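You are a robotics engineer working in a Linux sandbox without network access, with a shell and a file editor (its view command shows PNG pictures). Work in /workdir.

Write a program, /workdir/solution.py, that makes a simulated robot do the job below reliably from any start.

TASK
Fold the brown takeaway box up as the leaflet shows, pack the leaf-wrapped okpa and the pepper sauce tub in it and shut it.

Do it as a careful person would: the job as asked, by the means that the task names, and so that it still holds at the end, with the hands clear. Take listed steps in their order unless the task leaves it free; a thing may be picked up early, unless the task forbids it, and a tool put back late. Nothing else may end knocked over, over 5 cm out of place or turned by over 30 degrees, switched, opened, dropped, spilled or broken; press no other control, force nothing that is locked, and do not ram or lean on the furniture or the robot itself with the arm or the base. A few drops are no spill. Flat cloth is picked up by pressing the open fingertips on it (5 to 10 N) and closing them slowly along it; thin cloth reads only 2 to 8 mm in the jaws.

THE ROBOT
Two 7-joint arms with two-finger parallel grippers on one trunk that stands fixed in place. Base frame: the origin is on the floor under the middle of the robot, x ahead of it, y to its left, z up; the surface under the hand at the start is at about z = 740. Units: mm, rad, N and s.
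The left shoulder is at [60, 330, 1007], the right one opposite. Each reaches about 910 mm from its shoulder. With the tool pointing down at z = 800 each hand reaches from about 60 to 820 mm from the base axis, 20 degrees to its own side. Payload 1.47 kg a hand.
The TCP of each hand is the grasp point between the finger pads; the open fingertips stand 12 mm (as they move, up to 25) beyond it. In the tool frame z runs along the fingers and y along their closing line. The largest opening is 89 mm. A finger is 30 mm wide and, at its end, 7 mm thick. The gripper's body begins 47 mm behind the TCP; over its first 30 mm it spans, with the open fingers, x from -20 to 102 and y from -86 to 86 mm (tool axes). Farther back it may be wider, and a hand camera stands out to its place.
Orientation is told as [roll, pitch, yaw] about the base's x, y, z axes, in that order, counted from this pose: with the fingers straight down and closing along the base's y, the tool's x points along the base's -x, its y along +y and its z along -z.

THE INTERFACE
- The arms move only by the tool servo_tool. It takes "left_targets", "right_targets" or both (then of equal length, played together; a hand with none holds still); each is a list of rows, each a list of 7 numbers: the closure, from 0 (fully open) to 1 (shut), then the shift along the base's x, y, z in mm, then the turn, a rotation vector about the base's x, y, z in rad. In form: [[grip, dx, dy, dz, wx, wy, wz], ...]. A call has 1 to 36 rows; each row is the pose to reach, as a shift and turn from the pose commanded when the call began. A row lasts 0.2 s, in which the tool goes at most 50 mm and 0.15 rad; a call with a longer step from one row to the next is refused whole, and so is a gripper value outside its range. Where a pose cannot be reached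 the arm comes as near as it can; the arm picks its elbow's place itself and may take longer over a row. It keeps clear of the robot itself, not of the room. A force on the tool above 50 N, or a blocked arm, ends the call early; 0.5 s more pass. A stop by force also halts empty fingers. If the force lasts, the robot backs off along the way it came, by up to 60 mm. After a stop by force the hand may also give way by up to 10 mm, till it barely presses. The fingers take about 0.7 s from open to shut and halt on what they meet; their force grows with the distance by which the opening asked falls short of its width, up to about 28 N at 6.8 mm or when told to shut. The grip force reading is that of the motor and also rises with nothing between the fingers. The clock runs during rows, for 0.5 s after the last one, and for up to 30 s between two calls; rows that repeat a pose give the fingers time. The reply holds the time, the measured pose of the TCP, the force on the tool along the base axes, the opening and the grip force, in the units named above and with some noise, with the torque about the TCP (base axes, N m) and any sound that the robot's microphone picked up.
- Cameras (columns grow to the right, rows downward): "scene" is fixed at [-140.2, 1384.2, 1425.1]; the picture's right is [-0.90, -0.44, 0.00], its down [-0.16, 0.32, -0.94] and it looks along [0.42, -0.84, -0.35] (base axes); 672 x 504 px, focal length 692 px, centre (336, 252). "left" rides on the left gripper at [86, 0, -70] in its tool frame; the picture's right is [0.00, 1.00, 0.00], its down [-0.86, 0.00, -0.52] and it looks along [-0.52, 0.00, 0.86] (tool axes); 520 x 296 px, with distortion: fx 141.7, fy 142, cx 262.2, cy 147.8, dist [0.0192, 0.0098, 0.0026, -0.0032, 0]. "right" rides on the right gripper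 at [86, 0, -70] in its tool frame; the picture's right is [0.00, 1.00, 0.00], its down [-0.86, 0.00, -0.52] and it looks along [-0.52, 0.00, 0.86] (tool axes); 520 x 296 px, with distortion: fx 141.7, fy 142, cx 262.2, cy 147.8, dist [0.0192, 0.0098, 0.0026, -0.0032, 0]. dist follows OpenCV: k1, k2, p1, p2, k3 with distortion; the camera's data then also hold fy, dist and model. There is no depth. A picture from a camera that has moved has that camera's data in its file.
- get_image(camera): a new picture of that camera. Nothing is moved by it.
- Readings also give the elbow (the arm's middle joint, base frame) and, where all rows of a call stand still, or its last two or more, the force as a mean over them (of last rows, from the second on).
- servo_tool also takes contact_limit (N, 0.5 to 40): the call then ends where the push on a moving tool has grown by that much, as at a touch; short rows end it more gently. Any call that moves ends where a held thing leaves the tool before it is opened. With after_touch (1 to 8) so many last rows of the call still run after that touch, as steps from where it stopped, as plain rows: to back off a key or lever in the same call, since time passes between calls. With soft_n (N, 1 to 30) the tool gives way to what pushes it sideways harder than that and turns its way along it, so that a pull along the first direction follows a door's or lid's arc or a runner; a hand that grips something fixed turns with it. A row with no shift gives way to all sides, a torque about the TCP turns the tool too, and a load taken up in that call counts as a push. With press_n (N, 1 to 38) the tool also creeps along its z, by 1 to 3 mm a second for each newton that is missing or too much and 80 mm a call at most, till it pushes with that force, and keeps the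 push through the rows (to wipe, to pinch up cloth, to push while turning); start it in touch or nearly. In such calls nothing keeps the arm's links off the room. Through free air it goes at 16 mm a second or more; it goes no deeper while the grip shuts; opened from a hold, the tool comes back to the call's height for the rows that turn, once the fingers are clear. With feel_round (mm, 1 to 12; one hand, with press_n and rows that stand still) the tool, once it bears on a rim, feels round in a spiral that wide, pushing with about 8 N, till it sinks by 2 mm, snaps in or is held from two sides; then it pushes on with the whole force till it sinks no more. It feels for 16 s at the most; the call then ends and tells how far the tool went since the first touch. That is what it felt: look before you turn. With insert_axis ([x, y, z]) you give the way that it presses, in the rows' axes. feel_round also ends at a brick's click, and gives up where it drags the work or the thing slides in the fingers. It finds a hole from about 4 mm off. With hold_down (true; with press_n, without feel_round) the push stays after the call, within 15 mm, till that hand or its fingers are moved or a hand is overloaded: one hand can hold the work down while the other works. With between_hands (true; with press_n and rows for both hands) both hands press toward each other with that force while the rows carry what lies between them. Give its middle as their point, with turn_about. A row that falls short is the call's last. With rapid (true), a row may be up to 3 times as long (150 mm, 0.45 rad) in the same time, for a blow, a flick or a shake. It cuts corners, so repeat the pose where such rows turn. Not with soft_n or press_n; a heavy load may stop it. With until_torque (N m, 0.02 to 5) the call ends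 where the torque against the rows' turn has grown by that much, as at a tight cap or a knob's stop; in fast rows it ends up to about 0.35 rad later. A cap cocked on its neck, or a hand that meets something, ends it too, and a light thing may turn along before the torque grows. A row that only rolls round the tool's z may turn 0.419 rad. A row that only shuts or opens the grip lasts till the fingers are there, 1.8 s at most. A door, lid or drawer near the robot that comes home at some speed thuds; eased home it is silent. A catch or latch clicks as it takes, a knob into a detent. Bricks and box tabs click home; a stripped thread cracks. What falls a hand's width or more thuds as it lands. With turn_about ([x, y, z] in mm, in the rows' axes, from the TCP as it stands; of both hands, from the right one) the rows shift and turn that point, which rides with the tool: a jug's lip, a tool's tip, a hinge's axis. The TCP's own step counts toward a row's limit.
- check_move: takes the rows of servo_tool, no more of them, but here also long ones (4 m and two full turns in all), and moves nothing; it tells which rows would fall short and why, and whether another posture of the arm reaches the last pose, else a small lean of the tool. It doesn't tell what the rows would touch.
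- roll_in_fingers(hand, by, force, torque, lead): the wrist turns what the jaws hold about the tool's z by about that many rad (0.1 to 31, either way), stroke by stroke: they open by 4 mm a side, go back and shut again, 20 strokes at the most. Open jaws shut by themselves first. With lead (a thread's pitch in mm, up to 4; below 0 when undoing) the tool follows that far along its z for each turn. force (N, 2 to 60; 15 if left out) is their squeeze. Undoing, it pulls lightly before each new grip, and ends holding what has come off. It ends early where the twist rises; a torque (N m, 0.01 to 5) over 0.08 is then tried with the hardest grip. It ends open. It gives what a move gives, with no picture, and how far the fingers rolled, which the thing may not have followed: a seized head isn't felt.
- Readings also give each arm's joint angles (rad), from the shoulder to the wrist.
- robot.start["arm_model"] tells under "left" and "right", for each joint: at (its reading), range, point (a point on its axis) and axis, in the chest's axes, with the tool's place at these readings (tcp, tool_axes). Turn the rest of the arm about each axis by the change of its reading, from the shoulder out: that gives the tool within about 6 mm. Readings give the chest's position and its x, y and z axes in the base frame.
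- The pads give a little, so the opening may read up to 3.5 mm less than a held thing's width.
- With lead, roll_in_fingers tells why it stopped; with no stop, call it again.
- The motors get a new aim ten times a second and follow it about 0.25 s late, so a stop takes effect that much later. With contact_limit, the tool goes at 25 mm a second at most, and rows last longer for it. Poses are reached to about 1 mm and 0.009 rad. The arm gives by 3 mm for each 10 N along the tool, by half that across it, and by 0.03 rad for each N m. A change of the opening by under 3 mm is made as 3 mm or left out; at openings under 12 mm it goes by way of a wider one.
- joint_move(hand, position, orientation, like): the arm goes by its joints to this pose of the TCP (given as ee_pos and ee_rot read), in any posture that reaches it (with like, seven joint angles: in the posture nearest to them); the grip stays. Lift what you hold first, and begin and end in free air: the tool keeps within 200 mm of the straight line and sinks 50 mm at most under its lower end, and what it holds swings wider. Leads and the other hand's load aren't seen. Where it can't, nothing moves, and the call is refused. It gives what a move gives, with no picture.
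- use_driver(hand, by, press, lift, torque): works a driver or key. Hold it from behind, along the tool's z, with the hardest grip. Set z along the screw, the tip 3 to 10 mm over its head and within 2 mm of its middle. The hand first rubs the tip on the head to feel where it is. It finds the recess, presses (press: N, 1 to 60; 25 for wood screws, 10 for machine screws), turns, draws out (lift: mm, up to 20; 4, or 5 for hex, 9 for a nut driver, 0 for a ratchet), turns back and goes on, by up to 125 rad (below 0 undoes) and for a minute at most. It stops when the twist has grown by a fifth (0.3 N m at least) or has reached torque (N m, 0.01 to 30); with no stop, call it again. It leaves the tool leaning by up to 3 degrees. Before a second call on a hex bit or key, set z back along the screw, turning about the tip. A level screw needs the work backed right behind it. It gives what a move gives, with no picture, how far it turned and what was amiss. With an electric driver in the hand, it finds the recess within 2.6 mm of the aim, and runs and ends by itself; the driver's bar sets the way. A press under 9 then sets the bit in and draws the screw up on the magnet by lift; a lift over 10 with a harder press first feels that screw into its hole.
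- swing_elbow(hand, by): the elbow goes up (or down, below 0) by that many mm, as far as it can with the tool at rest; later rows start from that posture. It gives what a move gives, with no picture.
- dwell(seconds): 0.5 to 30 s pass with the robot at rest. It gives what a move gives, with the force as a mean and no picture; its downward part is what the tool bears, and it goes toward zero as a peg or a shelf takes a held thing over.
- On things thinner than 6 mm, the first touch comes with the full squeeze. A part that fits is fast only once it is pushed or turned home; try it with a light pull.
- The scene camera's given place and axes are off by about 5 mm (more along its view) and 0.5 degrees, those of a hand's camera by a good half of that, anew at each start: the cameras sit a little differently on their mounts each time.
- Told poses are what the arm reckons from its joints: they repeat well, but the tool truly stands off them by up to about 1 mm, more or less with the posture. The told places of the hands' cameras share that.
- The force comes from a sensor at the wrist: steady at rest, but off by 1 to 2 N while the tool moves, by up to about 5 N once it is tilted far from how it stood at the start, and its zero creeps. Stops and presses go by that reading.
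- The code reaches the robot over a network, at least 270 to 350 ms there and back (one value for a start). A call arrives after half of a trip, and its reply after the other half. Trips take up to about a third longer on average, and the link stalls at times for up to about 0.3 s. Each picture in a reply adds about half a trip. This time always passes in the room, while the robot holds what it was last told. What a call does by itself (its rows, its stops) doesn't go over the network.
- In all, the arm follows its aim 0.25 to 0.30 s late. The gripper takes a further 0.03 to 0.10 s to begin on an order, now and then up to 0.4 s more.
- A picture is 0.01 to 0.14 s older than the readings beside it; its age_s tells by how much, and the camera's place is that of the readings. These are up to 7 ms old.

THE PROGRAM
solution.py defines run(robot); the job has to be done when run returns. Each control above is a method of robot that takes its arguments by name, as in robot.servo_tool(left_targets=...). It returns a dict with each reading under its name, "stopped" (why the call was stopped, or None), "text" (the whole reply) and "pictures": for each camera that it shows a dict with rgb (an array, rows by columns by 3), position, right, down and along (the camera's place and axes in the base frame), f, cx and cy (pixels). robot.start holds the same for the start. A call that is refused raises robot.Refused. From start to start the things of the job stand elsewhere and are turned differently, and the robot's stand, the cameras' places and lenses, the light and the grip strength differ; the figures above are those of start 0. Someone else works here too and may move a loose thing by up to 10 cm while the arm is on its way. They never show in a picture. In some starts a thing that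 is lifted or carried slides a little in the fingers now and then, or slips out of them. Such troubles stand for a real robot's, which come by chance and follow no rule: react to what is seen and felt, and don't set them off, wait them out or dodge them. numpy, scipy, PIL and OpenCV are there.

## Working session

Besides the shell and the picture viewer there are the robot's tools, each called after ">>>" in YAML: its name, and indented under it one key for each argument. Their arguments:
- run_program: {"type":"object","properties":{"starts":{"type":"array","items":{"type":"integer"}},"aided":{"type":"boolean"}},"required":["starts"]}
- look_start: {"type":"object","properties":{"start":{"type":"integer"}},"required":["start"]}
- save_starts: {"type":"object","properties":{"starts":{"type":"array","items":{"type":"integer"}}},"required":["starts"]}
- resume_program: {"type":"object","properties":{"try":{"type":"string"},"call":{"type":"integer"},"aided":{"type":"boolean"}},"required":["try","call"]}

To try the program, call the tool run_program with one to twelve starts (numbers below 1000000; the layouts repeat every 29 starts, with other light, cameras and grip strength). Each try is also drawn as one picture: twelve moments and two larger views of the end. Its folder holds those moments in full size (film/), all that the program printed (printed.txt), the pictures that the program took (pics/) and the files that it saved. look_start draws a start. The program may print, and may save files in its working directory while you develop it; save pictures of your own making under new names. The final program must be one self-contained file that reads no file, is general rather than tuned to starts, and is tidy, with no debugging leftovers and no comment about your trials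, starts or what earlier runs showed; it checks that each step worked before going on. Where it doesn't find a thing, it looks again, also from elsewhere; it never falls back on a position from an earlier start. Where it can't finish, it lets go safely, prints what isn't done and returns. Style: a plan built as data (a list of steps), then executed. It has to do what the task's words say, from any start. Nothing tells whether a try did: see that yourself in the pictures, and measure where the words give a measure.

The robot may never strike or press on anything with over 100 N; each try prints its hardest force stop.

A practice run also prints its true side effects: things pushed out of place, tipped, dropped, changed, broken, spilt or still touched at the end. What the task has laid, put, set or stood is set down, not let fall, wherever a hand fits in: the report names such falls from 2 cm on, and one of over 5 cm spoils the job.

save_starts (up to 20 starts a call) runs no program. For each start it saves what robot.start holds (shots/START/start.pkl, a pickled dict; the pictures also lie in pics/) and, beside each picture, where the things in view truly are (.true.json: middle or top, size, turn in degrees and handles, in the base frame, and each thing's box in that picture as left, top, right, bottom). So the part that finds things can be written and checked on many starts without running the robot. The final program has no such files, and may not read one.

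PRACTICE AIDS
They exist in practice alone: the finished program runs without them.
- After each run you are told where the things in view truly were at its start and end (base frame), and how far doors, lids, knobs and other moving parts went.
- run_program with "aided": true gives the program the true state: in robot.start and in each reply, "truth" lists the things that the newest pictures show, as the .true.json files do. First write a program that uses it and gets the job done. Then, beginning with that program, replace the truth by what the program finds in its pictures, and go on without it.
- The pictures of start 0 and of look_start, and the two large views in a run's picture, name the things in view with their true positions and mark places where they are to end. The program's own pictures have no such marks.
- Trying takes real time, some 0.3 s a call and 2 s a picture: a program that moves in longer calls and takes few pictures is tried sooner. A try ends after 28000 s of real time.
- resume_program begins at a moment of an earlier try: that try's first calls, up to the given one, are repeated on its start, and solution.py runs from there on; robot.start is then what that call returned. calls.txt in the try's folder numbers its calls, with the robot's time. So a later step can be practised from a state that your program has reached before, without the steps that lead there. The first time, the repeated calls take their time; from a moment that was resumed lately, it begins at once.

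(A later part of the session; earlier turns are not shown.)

```bash
cd /workdir; ls v pics | head -40
```

```text
pics:

v:
a.png
b.png
m.png
m1.png
m1.txt
m2.png
m2.txt
```

```bash
cd /workdir
grep -h -o -E 'stopped[^:]*: [a-z ]{10,40}' runs/*/log.txt | sed -E 's/[0-9]+/N/g' | sort | uniq -c | sort -rn; grep -h -E 'REFUSED' runs/0[678]*/log.txt | cut -c1-150 | sed -E 's/[0-9]+/N/g' | sort | uniq -c | sort -rn | head; awk 'length>120{print FILENAME": "FNR": "length}' src/*.py; python3 -m pyflakes solution.py 2>&1 | head
```

```text
    291 stopped in row N (right hand): the force on the tool changed by as much
     63 stopped in row N (right hand): the held thing left the tool
     24 stopped in row N (left hand): the held thing left the tool
     12 stopped in row N (right hand): the arm was blocked 
      9 stopped: stopped in row 
      9 stopped in row N (right hand): the force on the tool passed its limit a
      8 stopped in row N (left hand): the force on the tool passed its limit a
      5 stopped in row N (left hand): the force on the tool changed by as much
      2 stopped (right hand): the arm was blocked 
      2 stopped (left hand): the force on the tool passed its limit a
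      4    REFUSED joint_move it found no way there; nothing moved
src/p5_fold.py: 167: 122
src/p5_fold.py: 349: 126
src/p6_lid.py: 206: 122
src/p7_plan.py: 11: 123
python3.13: No module named pyflakes
```

```bash
cd /workdir && grep -n -B5 -A3 'passed its limit' runs/072_start159/log.txt | sed -E "s/ j\[[^]]*\]//; s/ \{.*//" | cut -c1-170; grep -l -E 'passed its limit|was blocked' runs/0{68,71,72,87}*/log.txt; grep -h -E '^[0-9]+ P [lr]:[-0-9,.]+ g0 F' runs/0{68,71,72,87}*/log.txt | sed -E 's/.* F[-0-9]+,[-0-9]+,([-0-9]+).*/\1/' | sort -n | uniq -c | tr '\n' ';'
```

```text
18-23 J l:0,127,113.0 g89
19-24 s l:0,125,102.4 g44
20-25 J r:3,-37,111.0 g0
21-   fit lr err 2.6,-0.4,0.4 share 0.97 doubt 0.3 
22-28 s r:3,-40,5.3 g0
23:29 P r:3,-38,5.1 g0 F-1,-1,3 box=524,273,-6,t0 stopped in row 5 (right hand): the force on the tool passed its limit at 50 N (the readings are from after the stop); th
24:   FAILED stopped in row 5 (right hand): the force on the tool passed its limit at 50 N (the readings are from after the stop); the commanded pose is now the measured 
25-30 s r:2,-55,127.8 g0
26-31 J r:-27,-448,290.1 g0
27-32 J l:-15,-4,158.3 g44
--
476-444 s l:278,-5,100.8 g0 F3,-0,2
477-445 J r:-121,1,112.1 g0
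478-446 s r:-122,1,113.7 g50
479-   fit rl err 1.7,-0.6,-0.5 share 0.97 doubt 0.5 
480-449 s r:-92,-0,35.5 g50
481:450 s l:192,-3,125.6 g0 F6,-1,5 L=-48 box=444,112,84,t0 OK=27,0,19,y-90,t1 TUB=-29,0,18,y-91,t0 stopped in row 17 (left hand): the force on the tool passed its limit 
482:   FAILED stopped in row 17 (left hand): the force on the tool passed its limit at 53 N (the readings are from after the stop); the commanded pose is now the measured
483-451 s l:229,-1,153.6 g70 F3,-0,2 L=-27 box=443,115,84,t0 OK=27,0,19,y-90,t1 TUB=-29,0,18,y-91,t0
484-452 s r:-110,-1,129.4 g50
485-453 J r:-282,-37,291.9 g50 RBE=89
runs/072_start159/log.txt
      1 3;      7 28;    126 29;    304 30;    101 31;     21 32;      3 35;
```

```bash
cd /workdir && wc -l src/*.py && cat build.py && cat ed.py && cat src/p1*.py
```

```text
  193 src/p1_geo.py
  222 src/p2_arm.py
  226 src/p3_vis.py
  114 src/p3b_things.py
  242 src/p4_job.py
  352 src/p5_fold.py
  226 src/p6_lid.py
   98 src/p7_plan.py
 1673 total
"""build.py            dev build;  build.py final;  build.py RUN TAG [exp.py]  resume build;  build.py - - exp.py"""
import sys,glob,pickle,base64,py_compile
src=''.join(open(f).read() for f in sorted(glob.glob('/workdir/src/p*.py')))
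a=sys.argv[1:]
if a[:1]!=['final']:
    dev=open('/workdir/dev.py').read()
    if a and a[0]!='-':
        d=glob.glob(f'/workdir/runs/{a[0]}*')[0]; raw=open(f'{d}/state_{a[1]}.pkl','rb').read(); st=pickle.loads(raw)
        dev=dev.replace('STATE = None','STATE = pickle.loads(base64.b64decode(%r))'%base64.b64encode(raw))
        line=[l for l in open(d+'/calls.txt') if l.split()[0]==str(st['call'])]
        print('resume try',d.split('/')[-1],'call',st['call'],'t=%.1f'%st['time'],line)
    src+=dev
    if len(a)>2: src+=open(a[2]).read()
open('/workdir/solution.py','w').write(src); py_compile.compile('/workdir/solution.py',doraise=True)
def sub(f,a,b,n=1):
    f='/workdir/'+(f if '.' in f else __import__('glob').glob('/workdir/src/'+f+'_*.py')[0][9:])
    s=open(f).read(); assert a in s,(f,a); open(f,'w').write(s.replace(a,b) if n==0 else s.replace(a,b,n))
def between(f,a,z,b):
    f='/workdir/'+(f if '.' in f else __import__('glob').glob('/workdir/src/'+f+'_*.py')[0][9:])
    s=open(f).read(); i=s.index(a); j=s.index(z,i) if z else len(s); open(f,'w').write(s[:i]+b+s[j:])
"""Fold the takeaway box as its leaflet shows, pack the okpa and the sauce tub, and shut it.

Lengths are in mm, forces in N and angles in degrees. The box's own axes are u (towards
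the lid), v (to its left) and w (up from the table). The job is the list PLAN at the end.
"""
from collections import namedtuple
from copy import copy
from itertools import islice, pairwise, product

import cv2
import numpy as np
from scipy.optimize import least_squares
from scipy.spatial import cKDTree
from scipy.spatial.transform import Rotation

X, Y, Z = np.eye(3)
TABLE, OPEN = 740.0, 89.0
HANDS = ('left', 'right')
SIGN = {'left': 1, 'right': -1}
OTHER = {'left': 'right', 'right': 'left'}


class Failed(Exception):
    """A step did not work."""


# ---------------------------------------------------------------- geometry
# A pose is [x, y, z of the point between the fingertips, yaw, lean in x, lean in y, opening];
# the lean is the way that the top of the hand tilts.

FINGERS_DOWN = np.diag([-1.0, 1.0, -1.0])
LINKAGE = np.linspace(0.9, 0, 91)
LINKAGE_GAP = 2 * (9 + 35.465 * np.cos(LINKAGE) - 42.039 * np.sin(LINKAGE))
LINKAGE_TIP = 35.465 * np.sin(LINKAGE) + 42.039 * np.cos(LINKAGE) - 29.9


def cs(deg):
    return np.array([np.cos(np.radians(deg)), np.sin(np.radians(deg))])


def rot(axis, deg):
    return Rotation.from_rotvec(np.radians(deg) * np.asarray(axis, float)).as_matrix()


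def wrap(deg):
    return (deg + 180) % 360 - 180


def tip_length(gap):
    """How far the fingertips stand beyond the TCP at this opening."""
    return np.interp(gap, LINKAGE_GAP, LINKAGE_TIP)


def tool_axes(pose):
    return rot([-pose[5], pose[4], 0], 1) @ rot(Z, pose[3]) @ FINGERS_DOWN


def tcp_of(pose):
    return pose[:3] - tool_axes(pose)[:, 2] * tip_length(pose[6])


def pose_of(tcp, axes, gap):
    up = -axes[:, 2]
    lean = np.degrees(np.arccos(min(up[2], 1))) * up[:2] / max(np.hypot(*up[:2]), 1e-9)
    flat = rot([lean[1], -lean[0], 0], 1) @ axes @ FINGERS_DOWN
    return np.array([*(tcp - up * tip_length(gap)), np.degrees(np.arctan2(flat[1, 0], flat[0, 0])), *lean, gap])


def shifted(pose, by):
    return pose + np.r_[by, 0, 0, 0, 0]


def drawn_back(pose, by):
    return shifted(pose, -by * tool_axes(pose)[:, 2])


def opened(pose, gap):
    return np.r_[pose[:6], gap]


def resting_on(pose, w):
    """The pose at the height where the lowest corner of the fingertips lies w over the table."""
    axes = tool_axes(pose)
    return shifted(pose, (TABLE + w + abs(axes[2, 0]) * 15 + abs(axes[2, 1]) * (pose[6] / 2 + 2) - pose[2]) * Z)


class Frame:
    """A place on the table: its origin and the heading of its u axis."""

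    def __init__(self, x, y, heading):
        self.place = np.array([x, y, heading], float)
        self.origin = np.array([x, y, TABLE])
        self.heading = heading
        self.axes = rot(Z, heading)

    def point(self, local):
        return self.origin + np.asarray(local, float) @ self.axes.T

    def local(self, point):
        return (np.asarray(point, float) - self.origin) @ self.axes

    def pose(self, u, v, w, yaw=0, lean=(0, 0), gap=0):
        return np.array([*self.point([u, v, w]), self.heading + yaw, *(self.axes[:2, :2] @ lean), gap])

    def change_to(self, other):
        return np.r_[other.place[:2] - self.place[:2], wrap(other.heading - self.heading)]

    def distance_to(self, other):
        """About how far the box's ends go on the way from here to there."""
        return np.linalg.norm(self.change_to(other) * [1, 1, 2.5])


WORLD = Frame(0, 0, 0)


# ---------------------------------------------------------------- the box
CARD = 3.0
WALL, LID, FLAP, WING = 50.0, 143.2, 42.3, 43.0
END, SIDE = 76.6, 91.5
MOST_FOLDED = {'base': 90, 'front wall': 90, 'back wall': 90, 'lid': 90}        # other panels stop these


def mirrored(half):
    return half + [(u, -v) for u, v in half[::-1]]


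def blank_panels():
    """name: (parent, a point of its crease, way outward from the crease, outline), as it lies flat."""
    panels = {
        'base': (None, (END, 0), (-1, 0), mirrored([(-END, SIDE), (END, SIDE)])),
        'front wall': ('base', (-END, 0), (-1, 0), mirrored([(-END, 92), (-126.6, 92)])),
        'wall top': ('front wall', (-126.6, 0), (-1, 0), mirrored([(-126.6, 90), (-133.4, 89.5)])),
        'inner wall': ('wall top', (-133.4, 0), (-1, 0), mirrored(
            [(-133.4, 89.5), (-182, 85.5), (-182, 69), (-185, 65), (-185, 35), (-182, 31)])),
        'back wall': ('base', (END, 0), (1, 0), mirrored([(END, 92), (126.5, 92)])),
        'lid': ('back wall', (126.5, 0), (1, 0), mirrored([(126.5, 87), (269.7, 87)])),
        'flap': ('lid', (269.7, 0), (1, 0), mirrored([(269.7, 80), (312, 70)])),
    }
    for hand, s in SIGN.items():
        for name, parent, crease, outward, outline in (
            ('side', 'base', (0, SIDE), (0, 1), [(-73.2, SIDE), (-73.2, 141.7), (73.2, 141.7), (73.2, SIDE)]),
            ('front ear', f'{hand} side', (-73.2, 0), (-1, 0),
             [(-73.2, 94.5), (-73.2, 140.5), (-113, 140.5), (-132.5, 131), (-132.5, 94.5)]),
            ('back ear', f'{hand} side', (73.2, 0), (1, 0),
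             [(73.2, 94.5), (73.2, 140.5), (111, 140.5), (130.5, 131), (130.5, 94.5)]),
            ('wing', 'lid', (0, 87), (0, 1),
             [(133, 87), (135, 95), (141, 104), (150, 112), (163, 121), (180, 130), (248, 130), (262, 87)]),
        ):
            flip = np.array([1, s])
            panels[f'{hand} {name}'] = (parent, crease * flip, outward * flip, outline * flip)
    return panels


PANELS = blank_panels()


def outline_samples():
    """Points along all panels' edges: the panel's number, the point and the edge's direction."""
    rows = []
    for number, (*_, outline) in enumerate(PANELS.values()):
        corners = np.c_[outline, np.zeros(len(outline))]
        for a, b in zip(corners, np.roll(corners, -1, axis=0)):
            length = np.linalg.norm(b - a)
            count = int(np.ceil(length / 6))
            rows += [(number, a + (b - a) * (k + 0.5) / count, (b - a) / length) for k in range(count)]
    return [np.array(column) for column in zip(*rows)]


EDGE_PANEL, EDGE_POINT, EDGE_WAY = outline_samples()


class Box:
    """Where the box lies and how far each panel is folded; the base's angle is its tilt off the table."""

    def __init__(self, frame, angles=None):
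        self.frame = frame
        self.angles = dict.fromkeys(PANELS, 0.0) | (angles or {})

    def with_angles(self, angles):
        return Box(self.frame, self.angles | angles)

    def placed(self, points=EDGE_POINT, panels=EDGE_PANEL):
        """Where points of the flat blank are now."""
        moves = {None: (self.frame.axes, self.frame.origin)}
        for name, (parent, crease, outward, _) in PANELS.items():
            turn = rot([outward[1], -outward[0], 0], self.angles[name])
            pivot = np.r_[crease, CARD / 2]
            axes, origin = moves[parent]
            moves[name] = (axes @ turn, origin + axes @ (pivot - turn @ pivot))
        axes, origins = (np.array(column)[panels] for column in zip(*map(moves.get, PANELS)))
        return np.einsum('nij,nj->ni', axes, points) + origins
```

```bash
cd /workdir && cat src/p2*.py
```

```text
# ---------------------------------------------------------------- the arms
SWIVELS = {'left': (30,), 'right': (20, 10, 0, -12, -25, -35)}      # how far the elbows may be swung outward
HAND_LENGTH, REACH, ELBOW_LIMIT = 247.0, (195.0, 690.0), -350.0
PARKED = {'left': WORLD.pose(480, 470, 280, 180), 'right': WORLD.pose(450, -170, 290, -90)}


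def hand_balls(tcp, axes, gap):
    """Balls [x, y, z, radius] that cover a hand."""
    tip, half = tip_length(gap), gap / 2
    balls = [(0, 0, -205, 48), (0, 0, -165, 42), (0, 0, -70, 28), (94, 0, -78, 21), (68, 0, -98, 11), (48, 0, -112, 11)]
    for s in (-1, 1):
        balls += [(0, s * 12, -125, 37), (0, s * 24, -97, 33), (0, s * 38, -70, 25), (0, s * (half + 61) / 2, -68, 20),
                  (0, s * (half + 26), tip - 61, 17), (0, s * (half + 9), tip - 38, 16)]
        balls += [(x, s * (half + 5), tip - z, 8) for x in (-8, 8) for z in (8, 20)]
    balls = np.array(balls, float)
    return np.c_[tcp + balls[:, :3] @ axes.T, balls[:, 3]]


def gap_between(first, second):
    distances = np.linalg.norm(first[:, None, :3] - second[:, :3], axis=2)
    return (distances - first[:, 3:] - second[:, 3]).min()


def gap_to(tree, balls):
    return (tree.query(balls[:, :3])[0] - balls[:, 3]).min()


class Arm:
    """Kinematics and rough shape of one arm."""

    def __init__(self, start, hand):
        model, chest = start['arm_model'][hand], np.array(start['chest position'])
        self.sign, self.swivels = SIGN[hand], SWIVELS[hand]
        self.at, (self.low, self.high) = np.array(model['at']), np.array(model['range']).T
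        self.points, self.axes = np.array(model['point']) + chest, np.array(model['axis'], float)
        self.axes /= np.linalg.norm(self.axes, axis=1, keepdims=True)
        self.tcp, self.tool = np.array(model['tcp']) + chest, np.array(model['tool_axes']).T
        self.shoulder = self.points[0]

    def chain(self, joints):
        """The TCP, the tool's axes, and each joint's point and axis."""
        turn, shift, points, axes = np.eye(3), np.zeros(3), [], []
        steps = Rotation.from_rotvec(self.axes * (joints - self.at)[:, None]).as_matrix()
        for point, axis, step in zip(self.points, self.axes, steps):
            points.append(turn @ point + shift)
            axes.append(turn @ axis)
            turn, shift = turn @ step, shift + turn @ (point - step @ point)
        return turn @ self.tcp + shift, turn @ self.tool, np.array(points), np.array(axes)

    def wrist_from_shoulder(self, pose):
        return tcp_of(pose) - HAND_LENGTH * tool_axes(pose)[:, 2] - self.shoulder

    def solve(self, pose, near=None):
        """Joint angles for the pose with the elbow up and off the wall on the right, or None.

        The shoulder has two ways to point the upper arm. Unless the other is like near, the one is taken
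        that stays within its range as the arm stretches.
        """
        for swivel in self.swivels if self.spare_reach(pose) > -15 else ():
            joints = self.solve_swung(pose, swivel)
            if joints is None:
                break
            if self.chain(joints)[2][3, 1] < ELBOW_LIMIT:
                continue
            ways = [(way + np.pi) % (2 * np.pi) - np.pi
                    for way in (joints, joints * [1, -1, 1, 1, 1, 1, 1] + [np.pi, 0, np.pi, 0, 0, 0, 0])]
            ways.sort(key=lambda way: (np.abs(way[[0, 2]]).max() > 2.5, -way[1] * (1 if near is None else near[1])))
            return ways[0] if self.spare_turn(ways[0]) > 0.08 else None
        return None

    def solve_swung(self, pose, swivel):
        goal, goal_axes, wrist = tcp_of(pose), tool_axes(pose), self.wrist_from_shoulder(pose)
        bearing = np.degrees(np.arctan2(wrist[1], wrist[0]))
        across = rot(wrist / np.linalg.norm(wrist), -self.sign * swivel) @ np.r_[cs(bearing + 90), 0] / 200
        base, roll = -self.sign * np.radians(bearing), self.sign * np.radians(wrap(pose[3] - bearing - 180))
        for twist, tilt in ((0, 0.5), (-0.8, 0.5), (0.8, -0.5), (1.5, -0.5)):
            joints = np.array([base + twist, tilt, -twist, 2, 0, 1.3, roll])
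            for _ in range(30):
                tcp, tool, points, axes = self.chain(joints)
                error = np.r_[(goal - tcp) / 200, Rotation.from_matrix(goal_axes @ tool.T).as_rotvec(),
                              (self.shoulder - points[3]) @ across]
                if np.abs(error).max() < 2e-3:
                    if np.cos(joints[4]) > -0.3 and 0 < joints[3] < np.pi and points[3, 2] > self.shoulder[2]:
                        return joints
                    break
                jacobian = np.vstack([np.cross(axes, tcp - points).T / 200, axes.T,
                                      np.cross(axes, points[3] - points) @ across * (np.arange(7) < 3)])
                change = jacobian.T @ np.linalg.solve(jacobian @ jacobian.T + 1e-3 * np.eye(7), error)
                joints += change * min(1, 0.4 / np.abs(change).max())
        return None

    def spare_turn(self, joints):
        return min((joints - self.low).min(), (self.high - joints).min())

    def spare_reach(self, pose):
        distance = np.linalg.norm(self.wrist_from_shoulder(pose))
        return min(distance - REACH[0], REACH[1] - distance)

    def balls(self, joints, gap):
        tcp, tool, points, _ = self.chain(joints)
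        links = ((points[4], tcp - HAND_LENGTH * tool[:, 2], 55, 2), (points[3], points[4], 58, 8),
                 (self.shoulder, points[3], 68, 6), (self.shoulder - 267 * Z, self.shoulder, 68, 5))
        return np.vstack([hand_balls(tcp, tool, gap), [*self.shoulder, 118],
                          *(np.c_[np.linspace(a, b, n), np.full(n, radius)] for a, b, radius, n in links)])


class Rig:
    """Both arms, moved by poses."""

    def __init__(self, robot):
        self.robot, self.reading, self.heard = robot, robot.start, ''
        self.arms = {hand: Arm(robot.start, hand) for hand in HANDS}
        self.aims = {hand: self.pose(hand) for hand in HANDS}
        self.holding = set()

    def pose(self, hand):
        axes = Rotation.from_euler('xyz', self.reading[f'{hand}_ee_rot']).as_matrix() @ FINGERS_DOWN
        return pose_of(np.array(self.reading[f'{hand}_ee_pos']), axes, self.reading[f'{hand}_finger_gap'])

    def force(self, hand):
        return np.array(self.reading[f'{hand}_ft_force'])

    def joints(self, hand):
        return np.array(self.reading[f'{hand}_joint angles'])

    def balls(self, hand):
        return self.arms[hand].balls(self.joints(hand), self.reading[f'{hand}_finger_gap'])

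    def call(self, control, **arguments):
        try:
            self.reading = getattr(self.robot, control)(**arguments)
        except self.robot.Refused as refusal:
            raise Failed(f'{control} was refused: {refusal}') from None
        self.heard += ''.join(line for line in self.reading['text'].splitlines() if line.startswith('heard'))
        return self.reading['stopped'] or ''

    def dwell(self, seconds):
        self.call('dwell', seconds=seconds)

    def settle(self, hand):
        """Take the hand's measured pose as the one commanded."""
        pose, gap = self.pose(hand), self.aims[hand][6]
        self.aims[hand] = opened(drawn_back(pose, tip_length(pose[6]) - tip_length(gap)), gap)

    def rows(self, paths, step, turn):
        """The paths of one or both hands, cut into the same number of short rows."""
        rows = {hand: [self.aims[hand]] for hand in paths}
        for k in range(max(map(len, paths.values()))):
            changes = {hand: path[min(k, len(path) - 1)] - rows[hand][-1] for hand, path in paths.items()}
            for change in changes.values():
                change[3] = wrap(change[3])
            count = max(max(1, np.linalg.norm(c[:3]) / step, np.linalg.norm(c[3:6]) / turn) for c in changes.values())
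            for hand, change in changes.items():
                rows[hand] += list(np.linspace(rows[hand][-1], rows[hand][-1] + change, int(np.ceil(count)) + 1)[1:])
        return {hand: path[1:] for hand, path in rows.items()}

    def go(self, paths, step=40, turn=7, wait=0, **options):
        """Move hands through poses. Gives True where a contact_limit ended the move."""
        rows = self.rows({hand: np.atleast_2d(path) for hand, path in paths.items()}, step, turn)
        rows = {hand: path + path[-1:] * wait for hand, path in rows.items()}
        while any(rows.values()):
            targets = {}
            for hand, path in rows.items():
                tcp, axes = tcp_of(self.aims[hand]), tool_axes(self.aims[hand])
                targets[f'{hand}_targets'] = [
                    np.r_[np.clip(1 - pose[6] / OPEN, 0, 1), tcp_of(pose) - tcp,
                          Rotation.from_matrix(tool_axes(pose) @ axes.T).as_rotvec()].tolist() for pose in path[:36]]
            stop = self.call('servo_tool', **targets, **options)
            played = int(stop.split('row ')[1].split()[0]) if 'held thing' in stop else 36
            for hand, path in rows.items():
                self.aims[hand], rows[hand] = path[:played][-1], path[played:]
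                if stop or 'press_n' in options:
                    self.settle(hand)
            if 'held thing' in stop:
                if any(rows.values()):
                    rows = self.rows(rows, step + 1, turn + 0.5)
            elif stop and 'contact_limit' in options:
                return True
            elif stop or 'out of reach' in self.reading['text']:
                raise Failed(stop or 'a pose is out of reach')
        return False

    def grip(self, hand, *gaps):
        self.go({hand: [opened(self.aims[hand], gap) for gap in gaps]}, wait=4)

    def hold_down(self, hand, pose, force):
        """Press the shut fingertips on the card at this pose and leave them pressing."""
        pressing = dict(press_n=force, hold_down=True, insert_axis=[0, 0, -1])
        unloaded = self.force(hand)
        self.holding.add(hand)
        self.go({hand: [shifted(pose, 15 * Z), shifted(pose, 2 * Z)]}, wait=2)
        self.go({hand: self.aims[hand]}, wait=10, **pressing)
        drag = (self.force(hand) - unloaded) * [1, 1, 0]
        self.go({hand: shifted(self.aims[hand], drag / 3)}, step=2, wait=4, **pressing)
        if (self.force(hand) - unloaded)[2] < force / 2 or self.pose(hand)[2] > pose[2] + 4:
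            raise Failed(f'the {hand} hand does not hold the card down')

    def withdraw(self, hand, height=130):
        """Draw the hand back along its fingers, and then up to this height over the table."""
        clear = drawn_back(self.aims[hand], 45)
        self.go({hand: [clear, shifted(clear, max(0, TABLE + height - clear[2]) * Z)]}, wait=2)
        self.holding.discard(hand)
        self.settle(hand)

    def swing(self, hand, goal, splits=2):
        """Move the arm by its joints; a swing that is refused is made in halves."""
        tcp, axes = self.arms[hand].chain(goal)[:2]
        orientation = Rotation.from_matrix(axes @ FINGERS_DOWN).as_euler('xyz')
        try:
            stop = self.call('joint_move', hand=hand, position=tcp.tolist(), orientation=orientation.tolist(),
                             like=goal.tolist())
        except Failed:
            if not splits:
                raise
            self.swing(hand, (self.joints(hand) + goal) / 2, splits - 1)
            self.swing(hand, goal, splits - 1)
            return
        self.settle(hand)
        if stop:
            raise Failed(stop)
```

```bash
cd /workdir && cat src/p3_*.py src/p3b*.py
```

```text
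# ---------------------------------------------------------------- seeing
CARD_TINT = 0.22                        # how much browner than the table the card looks
CELL, MAP_CORNER, MAP_SHAPE = 4.0, np.array([100.0, -560.0]), (230, 350)


def sample(image, pixels):
    pixels = np.asarray(pixels, np.float32)
    return cv2.remap(image, pixels[..., 0], pixels[..., 1], cv2.INTER_LINEAR, borderValue=0)


class View:
    """One picture of a hand's camera. mount is the camera's true shift and turn on its hand."""

    def __init__(self, picture, hand, mount, arm_balls):
        self.hand, self.mount = hand, mount
        self.told_place = np.asarray(picture['position'], float)
        self.told_axes = np.array([picture[key] for key in ('right', 'down', 'along')], float)
        self.focal = np.array([picture['f'], picture.get('fy', picture['f'])])
        self.centre = np.array([picture['cx'], picture['cy']]) - 0.5
        self.dist = np.asarray(picture.get('dist', np.zeros(5)), float)
        rgb = cv2.GaussianBlur(picture['rgb'].astype(np.float32), (0, 0), 0.6) + 1
        self.light = rgb.mean(axis=2)
        self.valid = self.unblocked(arm_balls).astype(np.float32)
        grey = (self.valid > 0) & (np.abs(rgb[..., 0] - rgb[..., 2]) < 0.2 * self.light)
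        if grey.any():
            rgb /= np.median(rgb[grey] / self.light[grey, None], axis=0)
        red, green, blue = np.moveaxis(rgb, 2, 0)
        self.brown = red - blue
        self.tint = (red - blue) / (red + blue)
        self.redness = (red - green) / (red + green)
        self.card = (self.tint > CARD_TINT / 2) & (self.redness > 0.02)

    def unblocked(self, balls):
        """The pixels that show neither the camera's own hand nor the other arm."""
        rows, columns = self.light.shape
        blocked = self.light < 0.3 * np.median(self.light[:rows // 2])
        blocked = cv2.morphologyEx(blocked.astype(np.uint8), cv2.MORPH_OPEN, np.ones((3, 3)))
        blocked[int(0.78 * rows):] = 1
        rays = self.rays(np.mgrid[:rows:4, :columns:4][::-1].reshape(2, -1).T + 1.5)
        offsets = balls[:, :3] - self.camera()[0]
        along = rays @ offsets.T
        hit = ((along > 0) & ((offsets ** 2).sum(axis=1) - along ** 2 < (balls[:, 3] + 6) ** 2)).any(axis=1)
        blocked |= cv2.resize(hit.reshape(-1, len(range(0, columns, 4))).astype(np.uint8), (columns, rows))
        return cv2.dilate(blocked, np.ones((7, 7))) == 0

    def without(self, points):
        """The same view with the region of these points blocked."""
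        view = copy(self)
        view.valid = cv2.fillPoly(self.valid.copy(), [cv2.convexHull(self.project(points).astype(np.int32))], 0)
        return view

    def camera(self, mount=None):
        mount = self.mount if mount is None else mount
        return self.told_place + mount[:3] @ self.told_axes, rot(mount[3:], 1) @ self.told_axes

    def project(self, points, mount=None):
        place, axes = self.camera(mount)
        local = (points - place) @ axes.T
        depth = np.maximum(local[..., 2], np.hypot(local[..., 0], local[..., 1]) / 2.4 + 1e-6)
        x, y = local[..., 0] / depth, local[..., 1] / depth
        k1, k2, p1, p2, k3 = self.dist
        r = x * x + y * y
        gain = 1 + r * (k1 + r * (k2 + r * k3))
        bent = [x * gain + 2 * p1 * x * y + p2 * (r + 2 * x * x), y * gain + p1 * (r + 2 * y * y) + 2 * p2 * x * y]
        return np.stack(bent, axis=-1) * self.focal + self.centre

    def rays(self, pixels):
        flat = cv2.undistortPoints(((pixels - self.centre) / self.focal)[:, None], np.eye(3), self.dist)[:, 0]
        rays = np.c_[flat, np.ones(len(flat))] @ self.camera()[1]
        return rays / np.linalg.norm(rays, axis=1, keepdims=True)

    def on_plane(self, pixels, z):
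        place, rays = self.camera()[0], self.rays(np.asarray(pixels, float))
        return place + rays * ((z - place[2]) / np.minimum(rays[:, 2:], -0.05))

    def from_above(self, image, z=TABLE):
        """The image's unblocked part laid on the map of the table."""
        cells = np.moveaxis(np.indices(MAP_SHAPE), 0, -1) * CELL + MAP_CORNER
        pixels = self.project(np.dstack([cells, np.full(MAP_SHAPE, z)]))
        return sample(image.astype(np.float32) * self.valid, pixels)

    def silhouette(self, box):
        mask = np.zeros(self.light.shape, np.uint8)
        for w in (0, CARD):
            pixels = np.round(self.project(box.placed(EDGE_POINT + w * Z)) * 8).astype(np.int32)
            for number in range(len(PANELS)):
                cv2.fillPoly(mask, [pixels[EDGE_PANEL == number]], 1, shift=3)
        return mask.astype(np.float32)

    def agreement(self, box):
        """Card-coloured less other pixels inside the box's silhouette."""
        return float((self.silhouette(box) * self.valid * (2 * self.card - 1)).sum())

    def outline(self, box, reach):
        """Seek the card's edge within reach pixels of the box's silhouette.

        Gives the points of the blank that were found, their panels, their pixels, the outward
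        normals there, and how many points were in view.
        """
        low, high = (self.project(box.placed(EDGE_POINT + w * Z)) for w in (0, CARD))
        way = self.project(box.placed(EDGE_POINT + EDGE_WAY)) - low
        normal = way[:, ::-1] * [1, -1] / np.maximum(np.linalg.norm(way, axis=1, keepdims=True), 1e-6)
        points = np.r_[EDGE_POINT, EDGE_POINT]
        panels, normal = np.r_[EDGE_PANEL, EDGE_PANEL], np.r_[normal, -normal]
        low, high = np.r_[low, low], np.r_[high, high]
        upper = ((high - low) * normal).sum(axis=1) > 0
        points, pixels = points + np.outer(upper, CARD * Z), np.where(upper[:, None], high, low)

        def across(image, steps):
            return sample(image, pixels[:, None] + np.asarray(steps)[:, None] * normal[:, None])

        mask = across(self.silhouette(box), [-5, -3, -1, 2, 3, 5])
        clear = across(self.valid, [-4, -2, 0, 2, 4]).min(axis=1) > 0.99
        in_view = clear & (mask[:, :3].min(axis=1) > 0.9) & (mask[:, 3:].max(axis=1) < 0.1)
        steps = np.arange(-reach - 4, reach + 4.1, 0.5)
        brown, tint, valid = (np.lib.stride_tricks.sliding_window_view(across(image, steps), 17, axis=1)
                              for image in (self.brown, self.tint, self.valid))
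        inside, outside = tint[..., :4].mean(axis=2), tint[..., -4:].mean(axis=2)
        good = (inside > 0.6 * CARD_TINT) & (np.abs(outside) < 0.4 * CARD_TINT) & (valid.min(axis=2) > 0.99)
        drop = (brown[..., 4:8].sum(axis=2) - brown[..., 9:13].sum(axis=2)) * good
        best, rows = drop.argmax(axis=1), np.arange(len(pixels))
        profile = brown[rows, best]
        floor, ceiling = profile[:, -4:].mean(axis=1), profile[:, :4].mean(axis=1)
        share = np.clip((profile[:, 4:13] - floor[:, None]) / np.maximum(ceiling - floor, 1)[:, None], 0, 1)
        offset = steps[best + 8] + (share.sum(axis=1) - 4.5) / 2
        keep = in_view & (drop[rows, best] > 0)
        return points[keep], panels[keep], (pixels + offset[:, None] * normal)[keep], normal[keep], in_view.sum()


def best_place(evidence, points, weights, headings, near=None):
    """The frame in which the weighted points collect most evidence on the map, and their score."""
    best = (-np.inf, None)
    half = int(np.linalg.norm(points, axis=1).max() / CELL) + 2
    for heading in headings:
        kernel = np.zeros((2 * half + 1, 2 * half + 1), np.float32)
        cells = np.round(points @ rot(Z, heading)[:2, :2].T / CELL).astype(int) + half
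        np.add.at(kernel, tuple(cells.T), weights)
        field = evidence(heading) if callable(evidence) else evidence
        score = cv2.filter2D(field, -1, kernel, borderType=cv2.BORDER_CONSTANT)
        if near is not None:
            score[np.hypot(*(np.indices(MAP_SHAPE) * CELL + (MAP_CORNER - near[:2])[:, None, None])) > 150] = -np.inf
        if score.max() > best[0]:
            cell = np.unravel_index(score.argmax(), MAP_SHAPE)
            best = (score.max(), Frame(*(MAP_CORNER + CELL * np.array(cell)), heading))
    return best[1], best[0]


def patch_with_ring(mask, ring):
    """Map cells of a shape (weight 1) and of a ring round it (weight -1)."""
    around = cv2.dilate(mask, cv2.getStructuringElement(cv2.MORPH_ELLIPSE, (2 * ring + 1, 2 * ring + 1)))
    cells = np.argwhere(around)
    return cells, np.where(mask[tuple(cells.T)] > 0, 1.0, -1.0)


def search_box(views, box, anywhere=False):
    """Rough place of the box, folded as it is known to be."""
    shape = np.zeros((250, 250), np.uint8)
    points, eye = box.placed(), views[0].camera()[0]
    points = eye + (points - eye) * (eye[2] - TABLE) / np.maximum(eye[2] - points[:, 2:], 60)
    cells = np.round(box.frame.local(points)[:, 1::-1] / CELL + 125).astype(np.int32)
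    for number in range(len(PANELS)):
        cv2.fillPoly(shape, [cells[EDGE_PANEL == number]], 1)
    cells, weights = patch_with_ring(shape, 7)
    evidence = sum(view.from_above(np.where(view.card, 1 * (view.tint < 1.4 * CARD_TINT), -1)) for view in views)
    headings = range(-180, 180, 3) if anywhere else box.frame.heading + np.arange(-39, 40, 3)
    frame, _ = best_place(evidence, (cells - 125) * CELL, weights, headings, None if anywhere else box.frame.origin)
    return Box(frame, box.angles)


def guess_angles(views, box, least):
    """The box with these creases at the angles, from the least on, that suit the views best.

    What the views don't show stays as it is.
    """
    def agreement(trial):
        change = sum(abs(trial.angles[name] - box.angles[name]) for name in least)
        return sum(view.agreement(trial) for view in views) - 1.5 * change

    def improved(guess, names):
        for name in names + names[:-1]:
            angles = range(least[name], MOST_FOLDED.get(name, 120) + 1, 5)
            guess = max((guess.with_angles({name: angle}) for angle in angles), key=agreement)
        return guess

    names = list(least)
    starts = [(box, names)]
    if len(names) > 1:
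        starts += [(box, names[::-1])] + [(box.with_angles(dict.fromkeys(names, angle)), names) for angle in (0, 45)]
    return max((improved(*start) for start in starts), key=agreement)


def fit_box(views, box, slack=None, calibrate=False):
    """Fit the box's outline to the views.

    slack tells by how many degrees creases may differ from what box says. With calibrate the
    cameras' mounts are fitted too. Gives the box, the share of its outline that fits, and how
    uncertain its place remains.
    """
    slack = slack or {}
    mounts = {view.hand: view.mount for view in views} if calibrate else {}
    spread = np.r_[100, 100, 30, list(slack.values()), np.tile([3, 3, 3, 0.3, 0.3, 0.3], len(mounts))]
    start = np.r_[box.frame.place, [box.angles[name] for name in slack], *mounts.values()]
    prior = np.r_[start[:3 + len(slack)], np.zeros(6 * len(mounts))]

    def unpack(p):
        fitted = Box(Frame(*p[:3]), box.angles | dict(zip(slack, p[3:])))
        return fitted, dict(zip(mounts, p[3 + len(slack):].reshape(-1, 6)))

    def misses(p):
        fitted, trial = unpack(p)
        return [((view.project(fitted.placed(points, panels), trial.get(view.hand)) - pixels) * normals).sum(axis=1)
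                for view, (points, panels, pixels, normals, _) in zip(views, found)]

    p = start
    for reach in (12, 7, 4, 2.5, 2.5):
        found = [view.outline(unpack(p)[0], reach) for view in views]
        fit = least_squares(lambda p: np.r_[*misses(p), (p - prior) / spread], p, loss='cauchy',
                            f_scale=reach / 4, x_scale='jac', max_nfev=6)
        p = fit.x
        for hand, mount in unpack(p)[1].items():
            mounts[hand][:] = mount
    share = (np.abs(np.concatenate(misses(p))) < 1.3).sum() / max(sum(seen[4] for seen in found), 40)
    variance = np.diag(np.linalg.inv(fit.jac.T @ fit.jac + np.diag(spread ** -2.0)))
    return unpack(p)[0], share, np.sqrt(variance[:2].sum())


BOARD_TOP, FOOD_HEIGHT, FOOD_WIDTH, OKPA_LENGTH = 9.0, 31.0, 53.0, 115.0


def grid(first, second):
    return np.array(list(product(first, second)), float)


def find_board(views, box):
    """The serving board: a brown square on the right, beside the box."""
    taken = np.zeros(MAP_SHAPE, np.uint8)
    cv2.fillPoly(taken, [cv2.convexHull(((box.placed()[:, :2] - MAP_CORNER)[:, ::-1] / CELL).astype(np.int32))], 1)
    taken[:, int((200 - MAP_CORNER[1]) / CELL):] = 1
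    brown, seen = (sum(view.from_above(image(view), TABLE + BOARD_TOP) for view in views) for image in (
        lambda view: np.where(view.tint > CARD_TINT / 2, 1, -1), lambda view: view.valid))
    shape = np.zeros((70, 70), np.uint8)
    shape[14:57, 13:58] = 1
    cells, weights = patch_with_ring(shape, 7)
    frame, score = best_place(brown / np.maximum(seen, 1) * (1 - taken), (cells - 35) * CELL, weights, range(0, 90, 3))
    return frame if score > 1000 else None


def find_leaflet(views):
    """The middle of the leaflet's lower edge: a long step from the table to white paper."""
    slopes = np.zeros((2, *MAP_SHAPE), np.float32)
    for view in views:
        grey = np.abs(view.tint) < 0.45 * CARD_TINT
        seen = cv2.erode(view.from_above(grey), np.ones((3, 3))) > 0.99
        light = np.log(cv2.GaussianBlur(view.from_above(view.light), (0, 0), 1) + 1)
        slopes += np.array(np.gradient(light)) * seen / (np.hypot(*np.gradient(light)) + 0.03)
    along = np.arange(-330, 331, CELL)
    weights = np.where(np.abs(along) <= 210, 1, -1.7)
    frame, score = best_place(lambda heading: np.tensordot(cs(heading), slopes, 1).astype(np.float32),
                              np.c_[0 * along, along], weights, range(-45, 46))
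    return frame if score > 40 else None


def loaf_points():
    """Points on the okpa's skin: rounded rings, one above the other."""
    circle = cs(np.arange(0, 360, 10)).T
    ring = np.sign(circle) * np.abs(circle) ** 0.55 * [OKPA_LENGTH / 2, FOOD_WIDTH / 2]
    levels = ((3, 0.85), (10, 0.98), (16, 1), (24, 0.95), (FOOD_HEIGHT, 0.75))
    return np.vstack([np.c_[ring * scale, np.full(len(ring), w)] for w, scale in levels])


def find_okpa(view, floor, _expected=None):
    """The place of the green loaf, or None. floor(place) tells how high the ground is there."""
    green = 0.4 * view.tint - view.redness
    mask = (green > 0.06) & (view.redness < 0.06) & (green * view.light > 0.025 * np.median(view.light))
    mask = cv2.morphologyEx(mask.astype(np.uint8), cv2.MORPH_OPEN, np.ones((3, 3)))
    mask = cv2.morphologyEx(mask, cv2.MORPH_CLOSE, np.ones((9, 9)))
    ways = cs(np.arange(0, 360, 10))
    contours = cv2.findContours(mask, cv2.RETR_EXTERNAL, cv2.CHAIN_APPROX_NONE)[0]
    for contour in sorted(contours, key=cv2.contourArea, reverse=True)[:3]:
        rim = view.on_plane(contour[:, 0], TABLE + FOOD_HEIGHT)[:, :2].astype(np.float32)
        centre, size, heading = cv2.minAreaRect(rim)
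        rough = Frame(*centre, heading + 90 * (size[1] > size[0]))
        skin, extent = loaf_points() + floor(rough) * Z, (contour[:, 0] @ ways).max(axis=0) + 0.5
        fit = least_squares(lambda place: (view.project(Frame(*place).point(skin)) @ ways).max(axis=0) - extent,
                            rough.place, loss='soft_l1', max_nfev=20)
        area = cv2.contourArea(cv2.convexHull(view.project(Frame(*fit.x).point(skin)).astype(np.float32)))
        if np.abs(fit.fun).mean() < 0.07 * np.sqrt(area) and cv2.contourArea(contour) > max(150, 0.65 * area):
            return Frame(*fit.x)
    return None


def find_tub(view, floor, expected=None):
    """The place of the tub, or None: a round white lid of the right size. Less will do where it is expected."""
    cell, top = 1.5, TABLE + (CARD + BOARD_TOP) / 2 + FOOD_HEIGHT
    points = np.dstack([*np.indices((300, 300)) - 150, np.zeros((300, 300))]) * cell + view.on_plane([view.centre], top)
    pixels = view.project(points)
    white = cv2.GaussianBlur(sample(np.log(view.light) - np.abs(view.tint), pixels), (0, 0), 1)
    slopes = np.array(np.gradient(white)) * sample(view.valid, pixels) / (np.hypot(*np.gradient(white)) + 0.02)
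    offsets = (np.indices((51, 51)) - 25) * cell
    radius = np.maximum(np.hypot(*offsets), 1)
    ring = np.exp(-((radius - FOOD_WIDTH / 2) / 1.5) ** 2)
    score = sum(cv2.filter2D(slope, -1, -way * ring / ring.sum()) for slope, way in zip(slopes, offsets / radius))
    disc = radius < FOOD_WIDTH / 2 - 4
    score *= cv2.filter2D(sample(np.abs(view.tint), pixels), -1, disc / disc.sum()) < 0.2
    if expected is not None:
        score += 0.2 * (np.linalg.norm(expected.local(points)[..., :2], axis=2) < 15)
    if score.max() < 0.62:
        return None
    pixel = pixels[np.unravel_index(score.argmax(), score.shape)]
    rough = Frame(*view.on_plane([pixel], top)[0, :2], 0)
    return Frame(*view.on_plane([pixel], TABLE + floor(rough) + FOOD_HEIGHT)[0, :2], 0)


# squeeze is the first opening to ask of the jaws and grip the range of their force: the okpa is soft.
# lift is how high the fingertips carry it: the okpa may hang by one end.
Food = namedtuple('Food', 'name length squeeze grip lift find')
OKPA = Food('okpa', OKPA_LENGTH, 46.7, (8, 10), 138, find_okpa)
TUB = Food('sauce tub', FOOD_WIDTH, 49.0, (9, 22), 76, find_tub)


def board_points(board):
    """Points on the board and on the food that it carries."""
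    top = grid(np.linspace(-90, 90, 19), np.linspace(-90, 90, 19))
    return board.point(np.c_[top, BOARD_TOP + FOOD_HEIGHT * (np.abs(top).max(axis=1) < 75)])


def leaflet_points(leaflet):
    """Points on the leaflet, which leans back, and on its stand. They reach beyond its ends, which show poorly."""
    sheet = grid(np.linspace(0, 1, 30), np.linspace(-230, 230, 43))[:, [0, 1, 0]]
    return leaflet.point(np.vstack([sheet * [153, 1, 265], sheet * [195, 1, 0]]))


def cloth_points(views):
    """Points over whatever is yellow."""
    cloth = sum(view.from_above((view.tint > 0.55) & (view.redness > 0.04) & (view.redness < 0.25)) for view in views)
    cloth = cv2.morphologyEx((cloth > 0.5).astype(np.uint8), cv2.MORPH_OPEN, np.ones((7, 7)))
    cloth = np.argwhere(cloth[::4, ::4]) * 4 * CELL + MAP_CORNER
    return np.vstack([np.c_[cloth, np.full(len(cloth), TABLE + w)] for w in (0, 30, 60, 90)])
```

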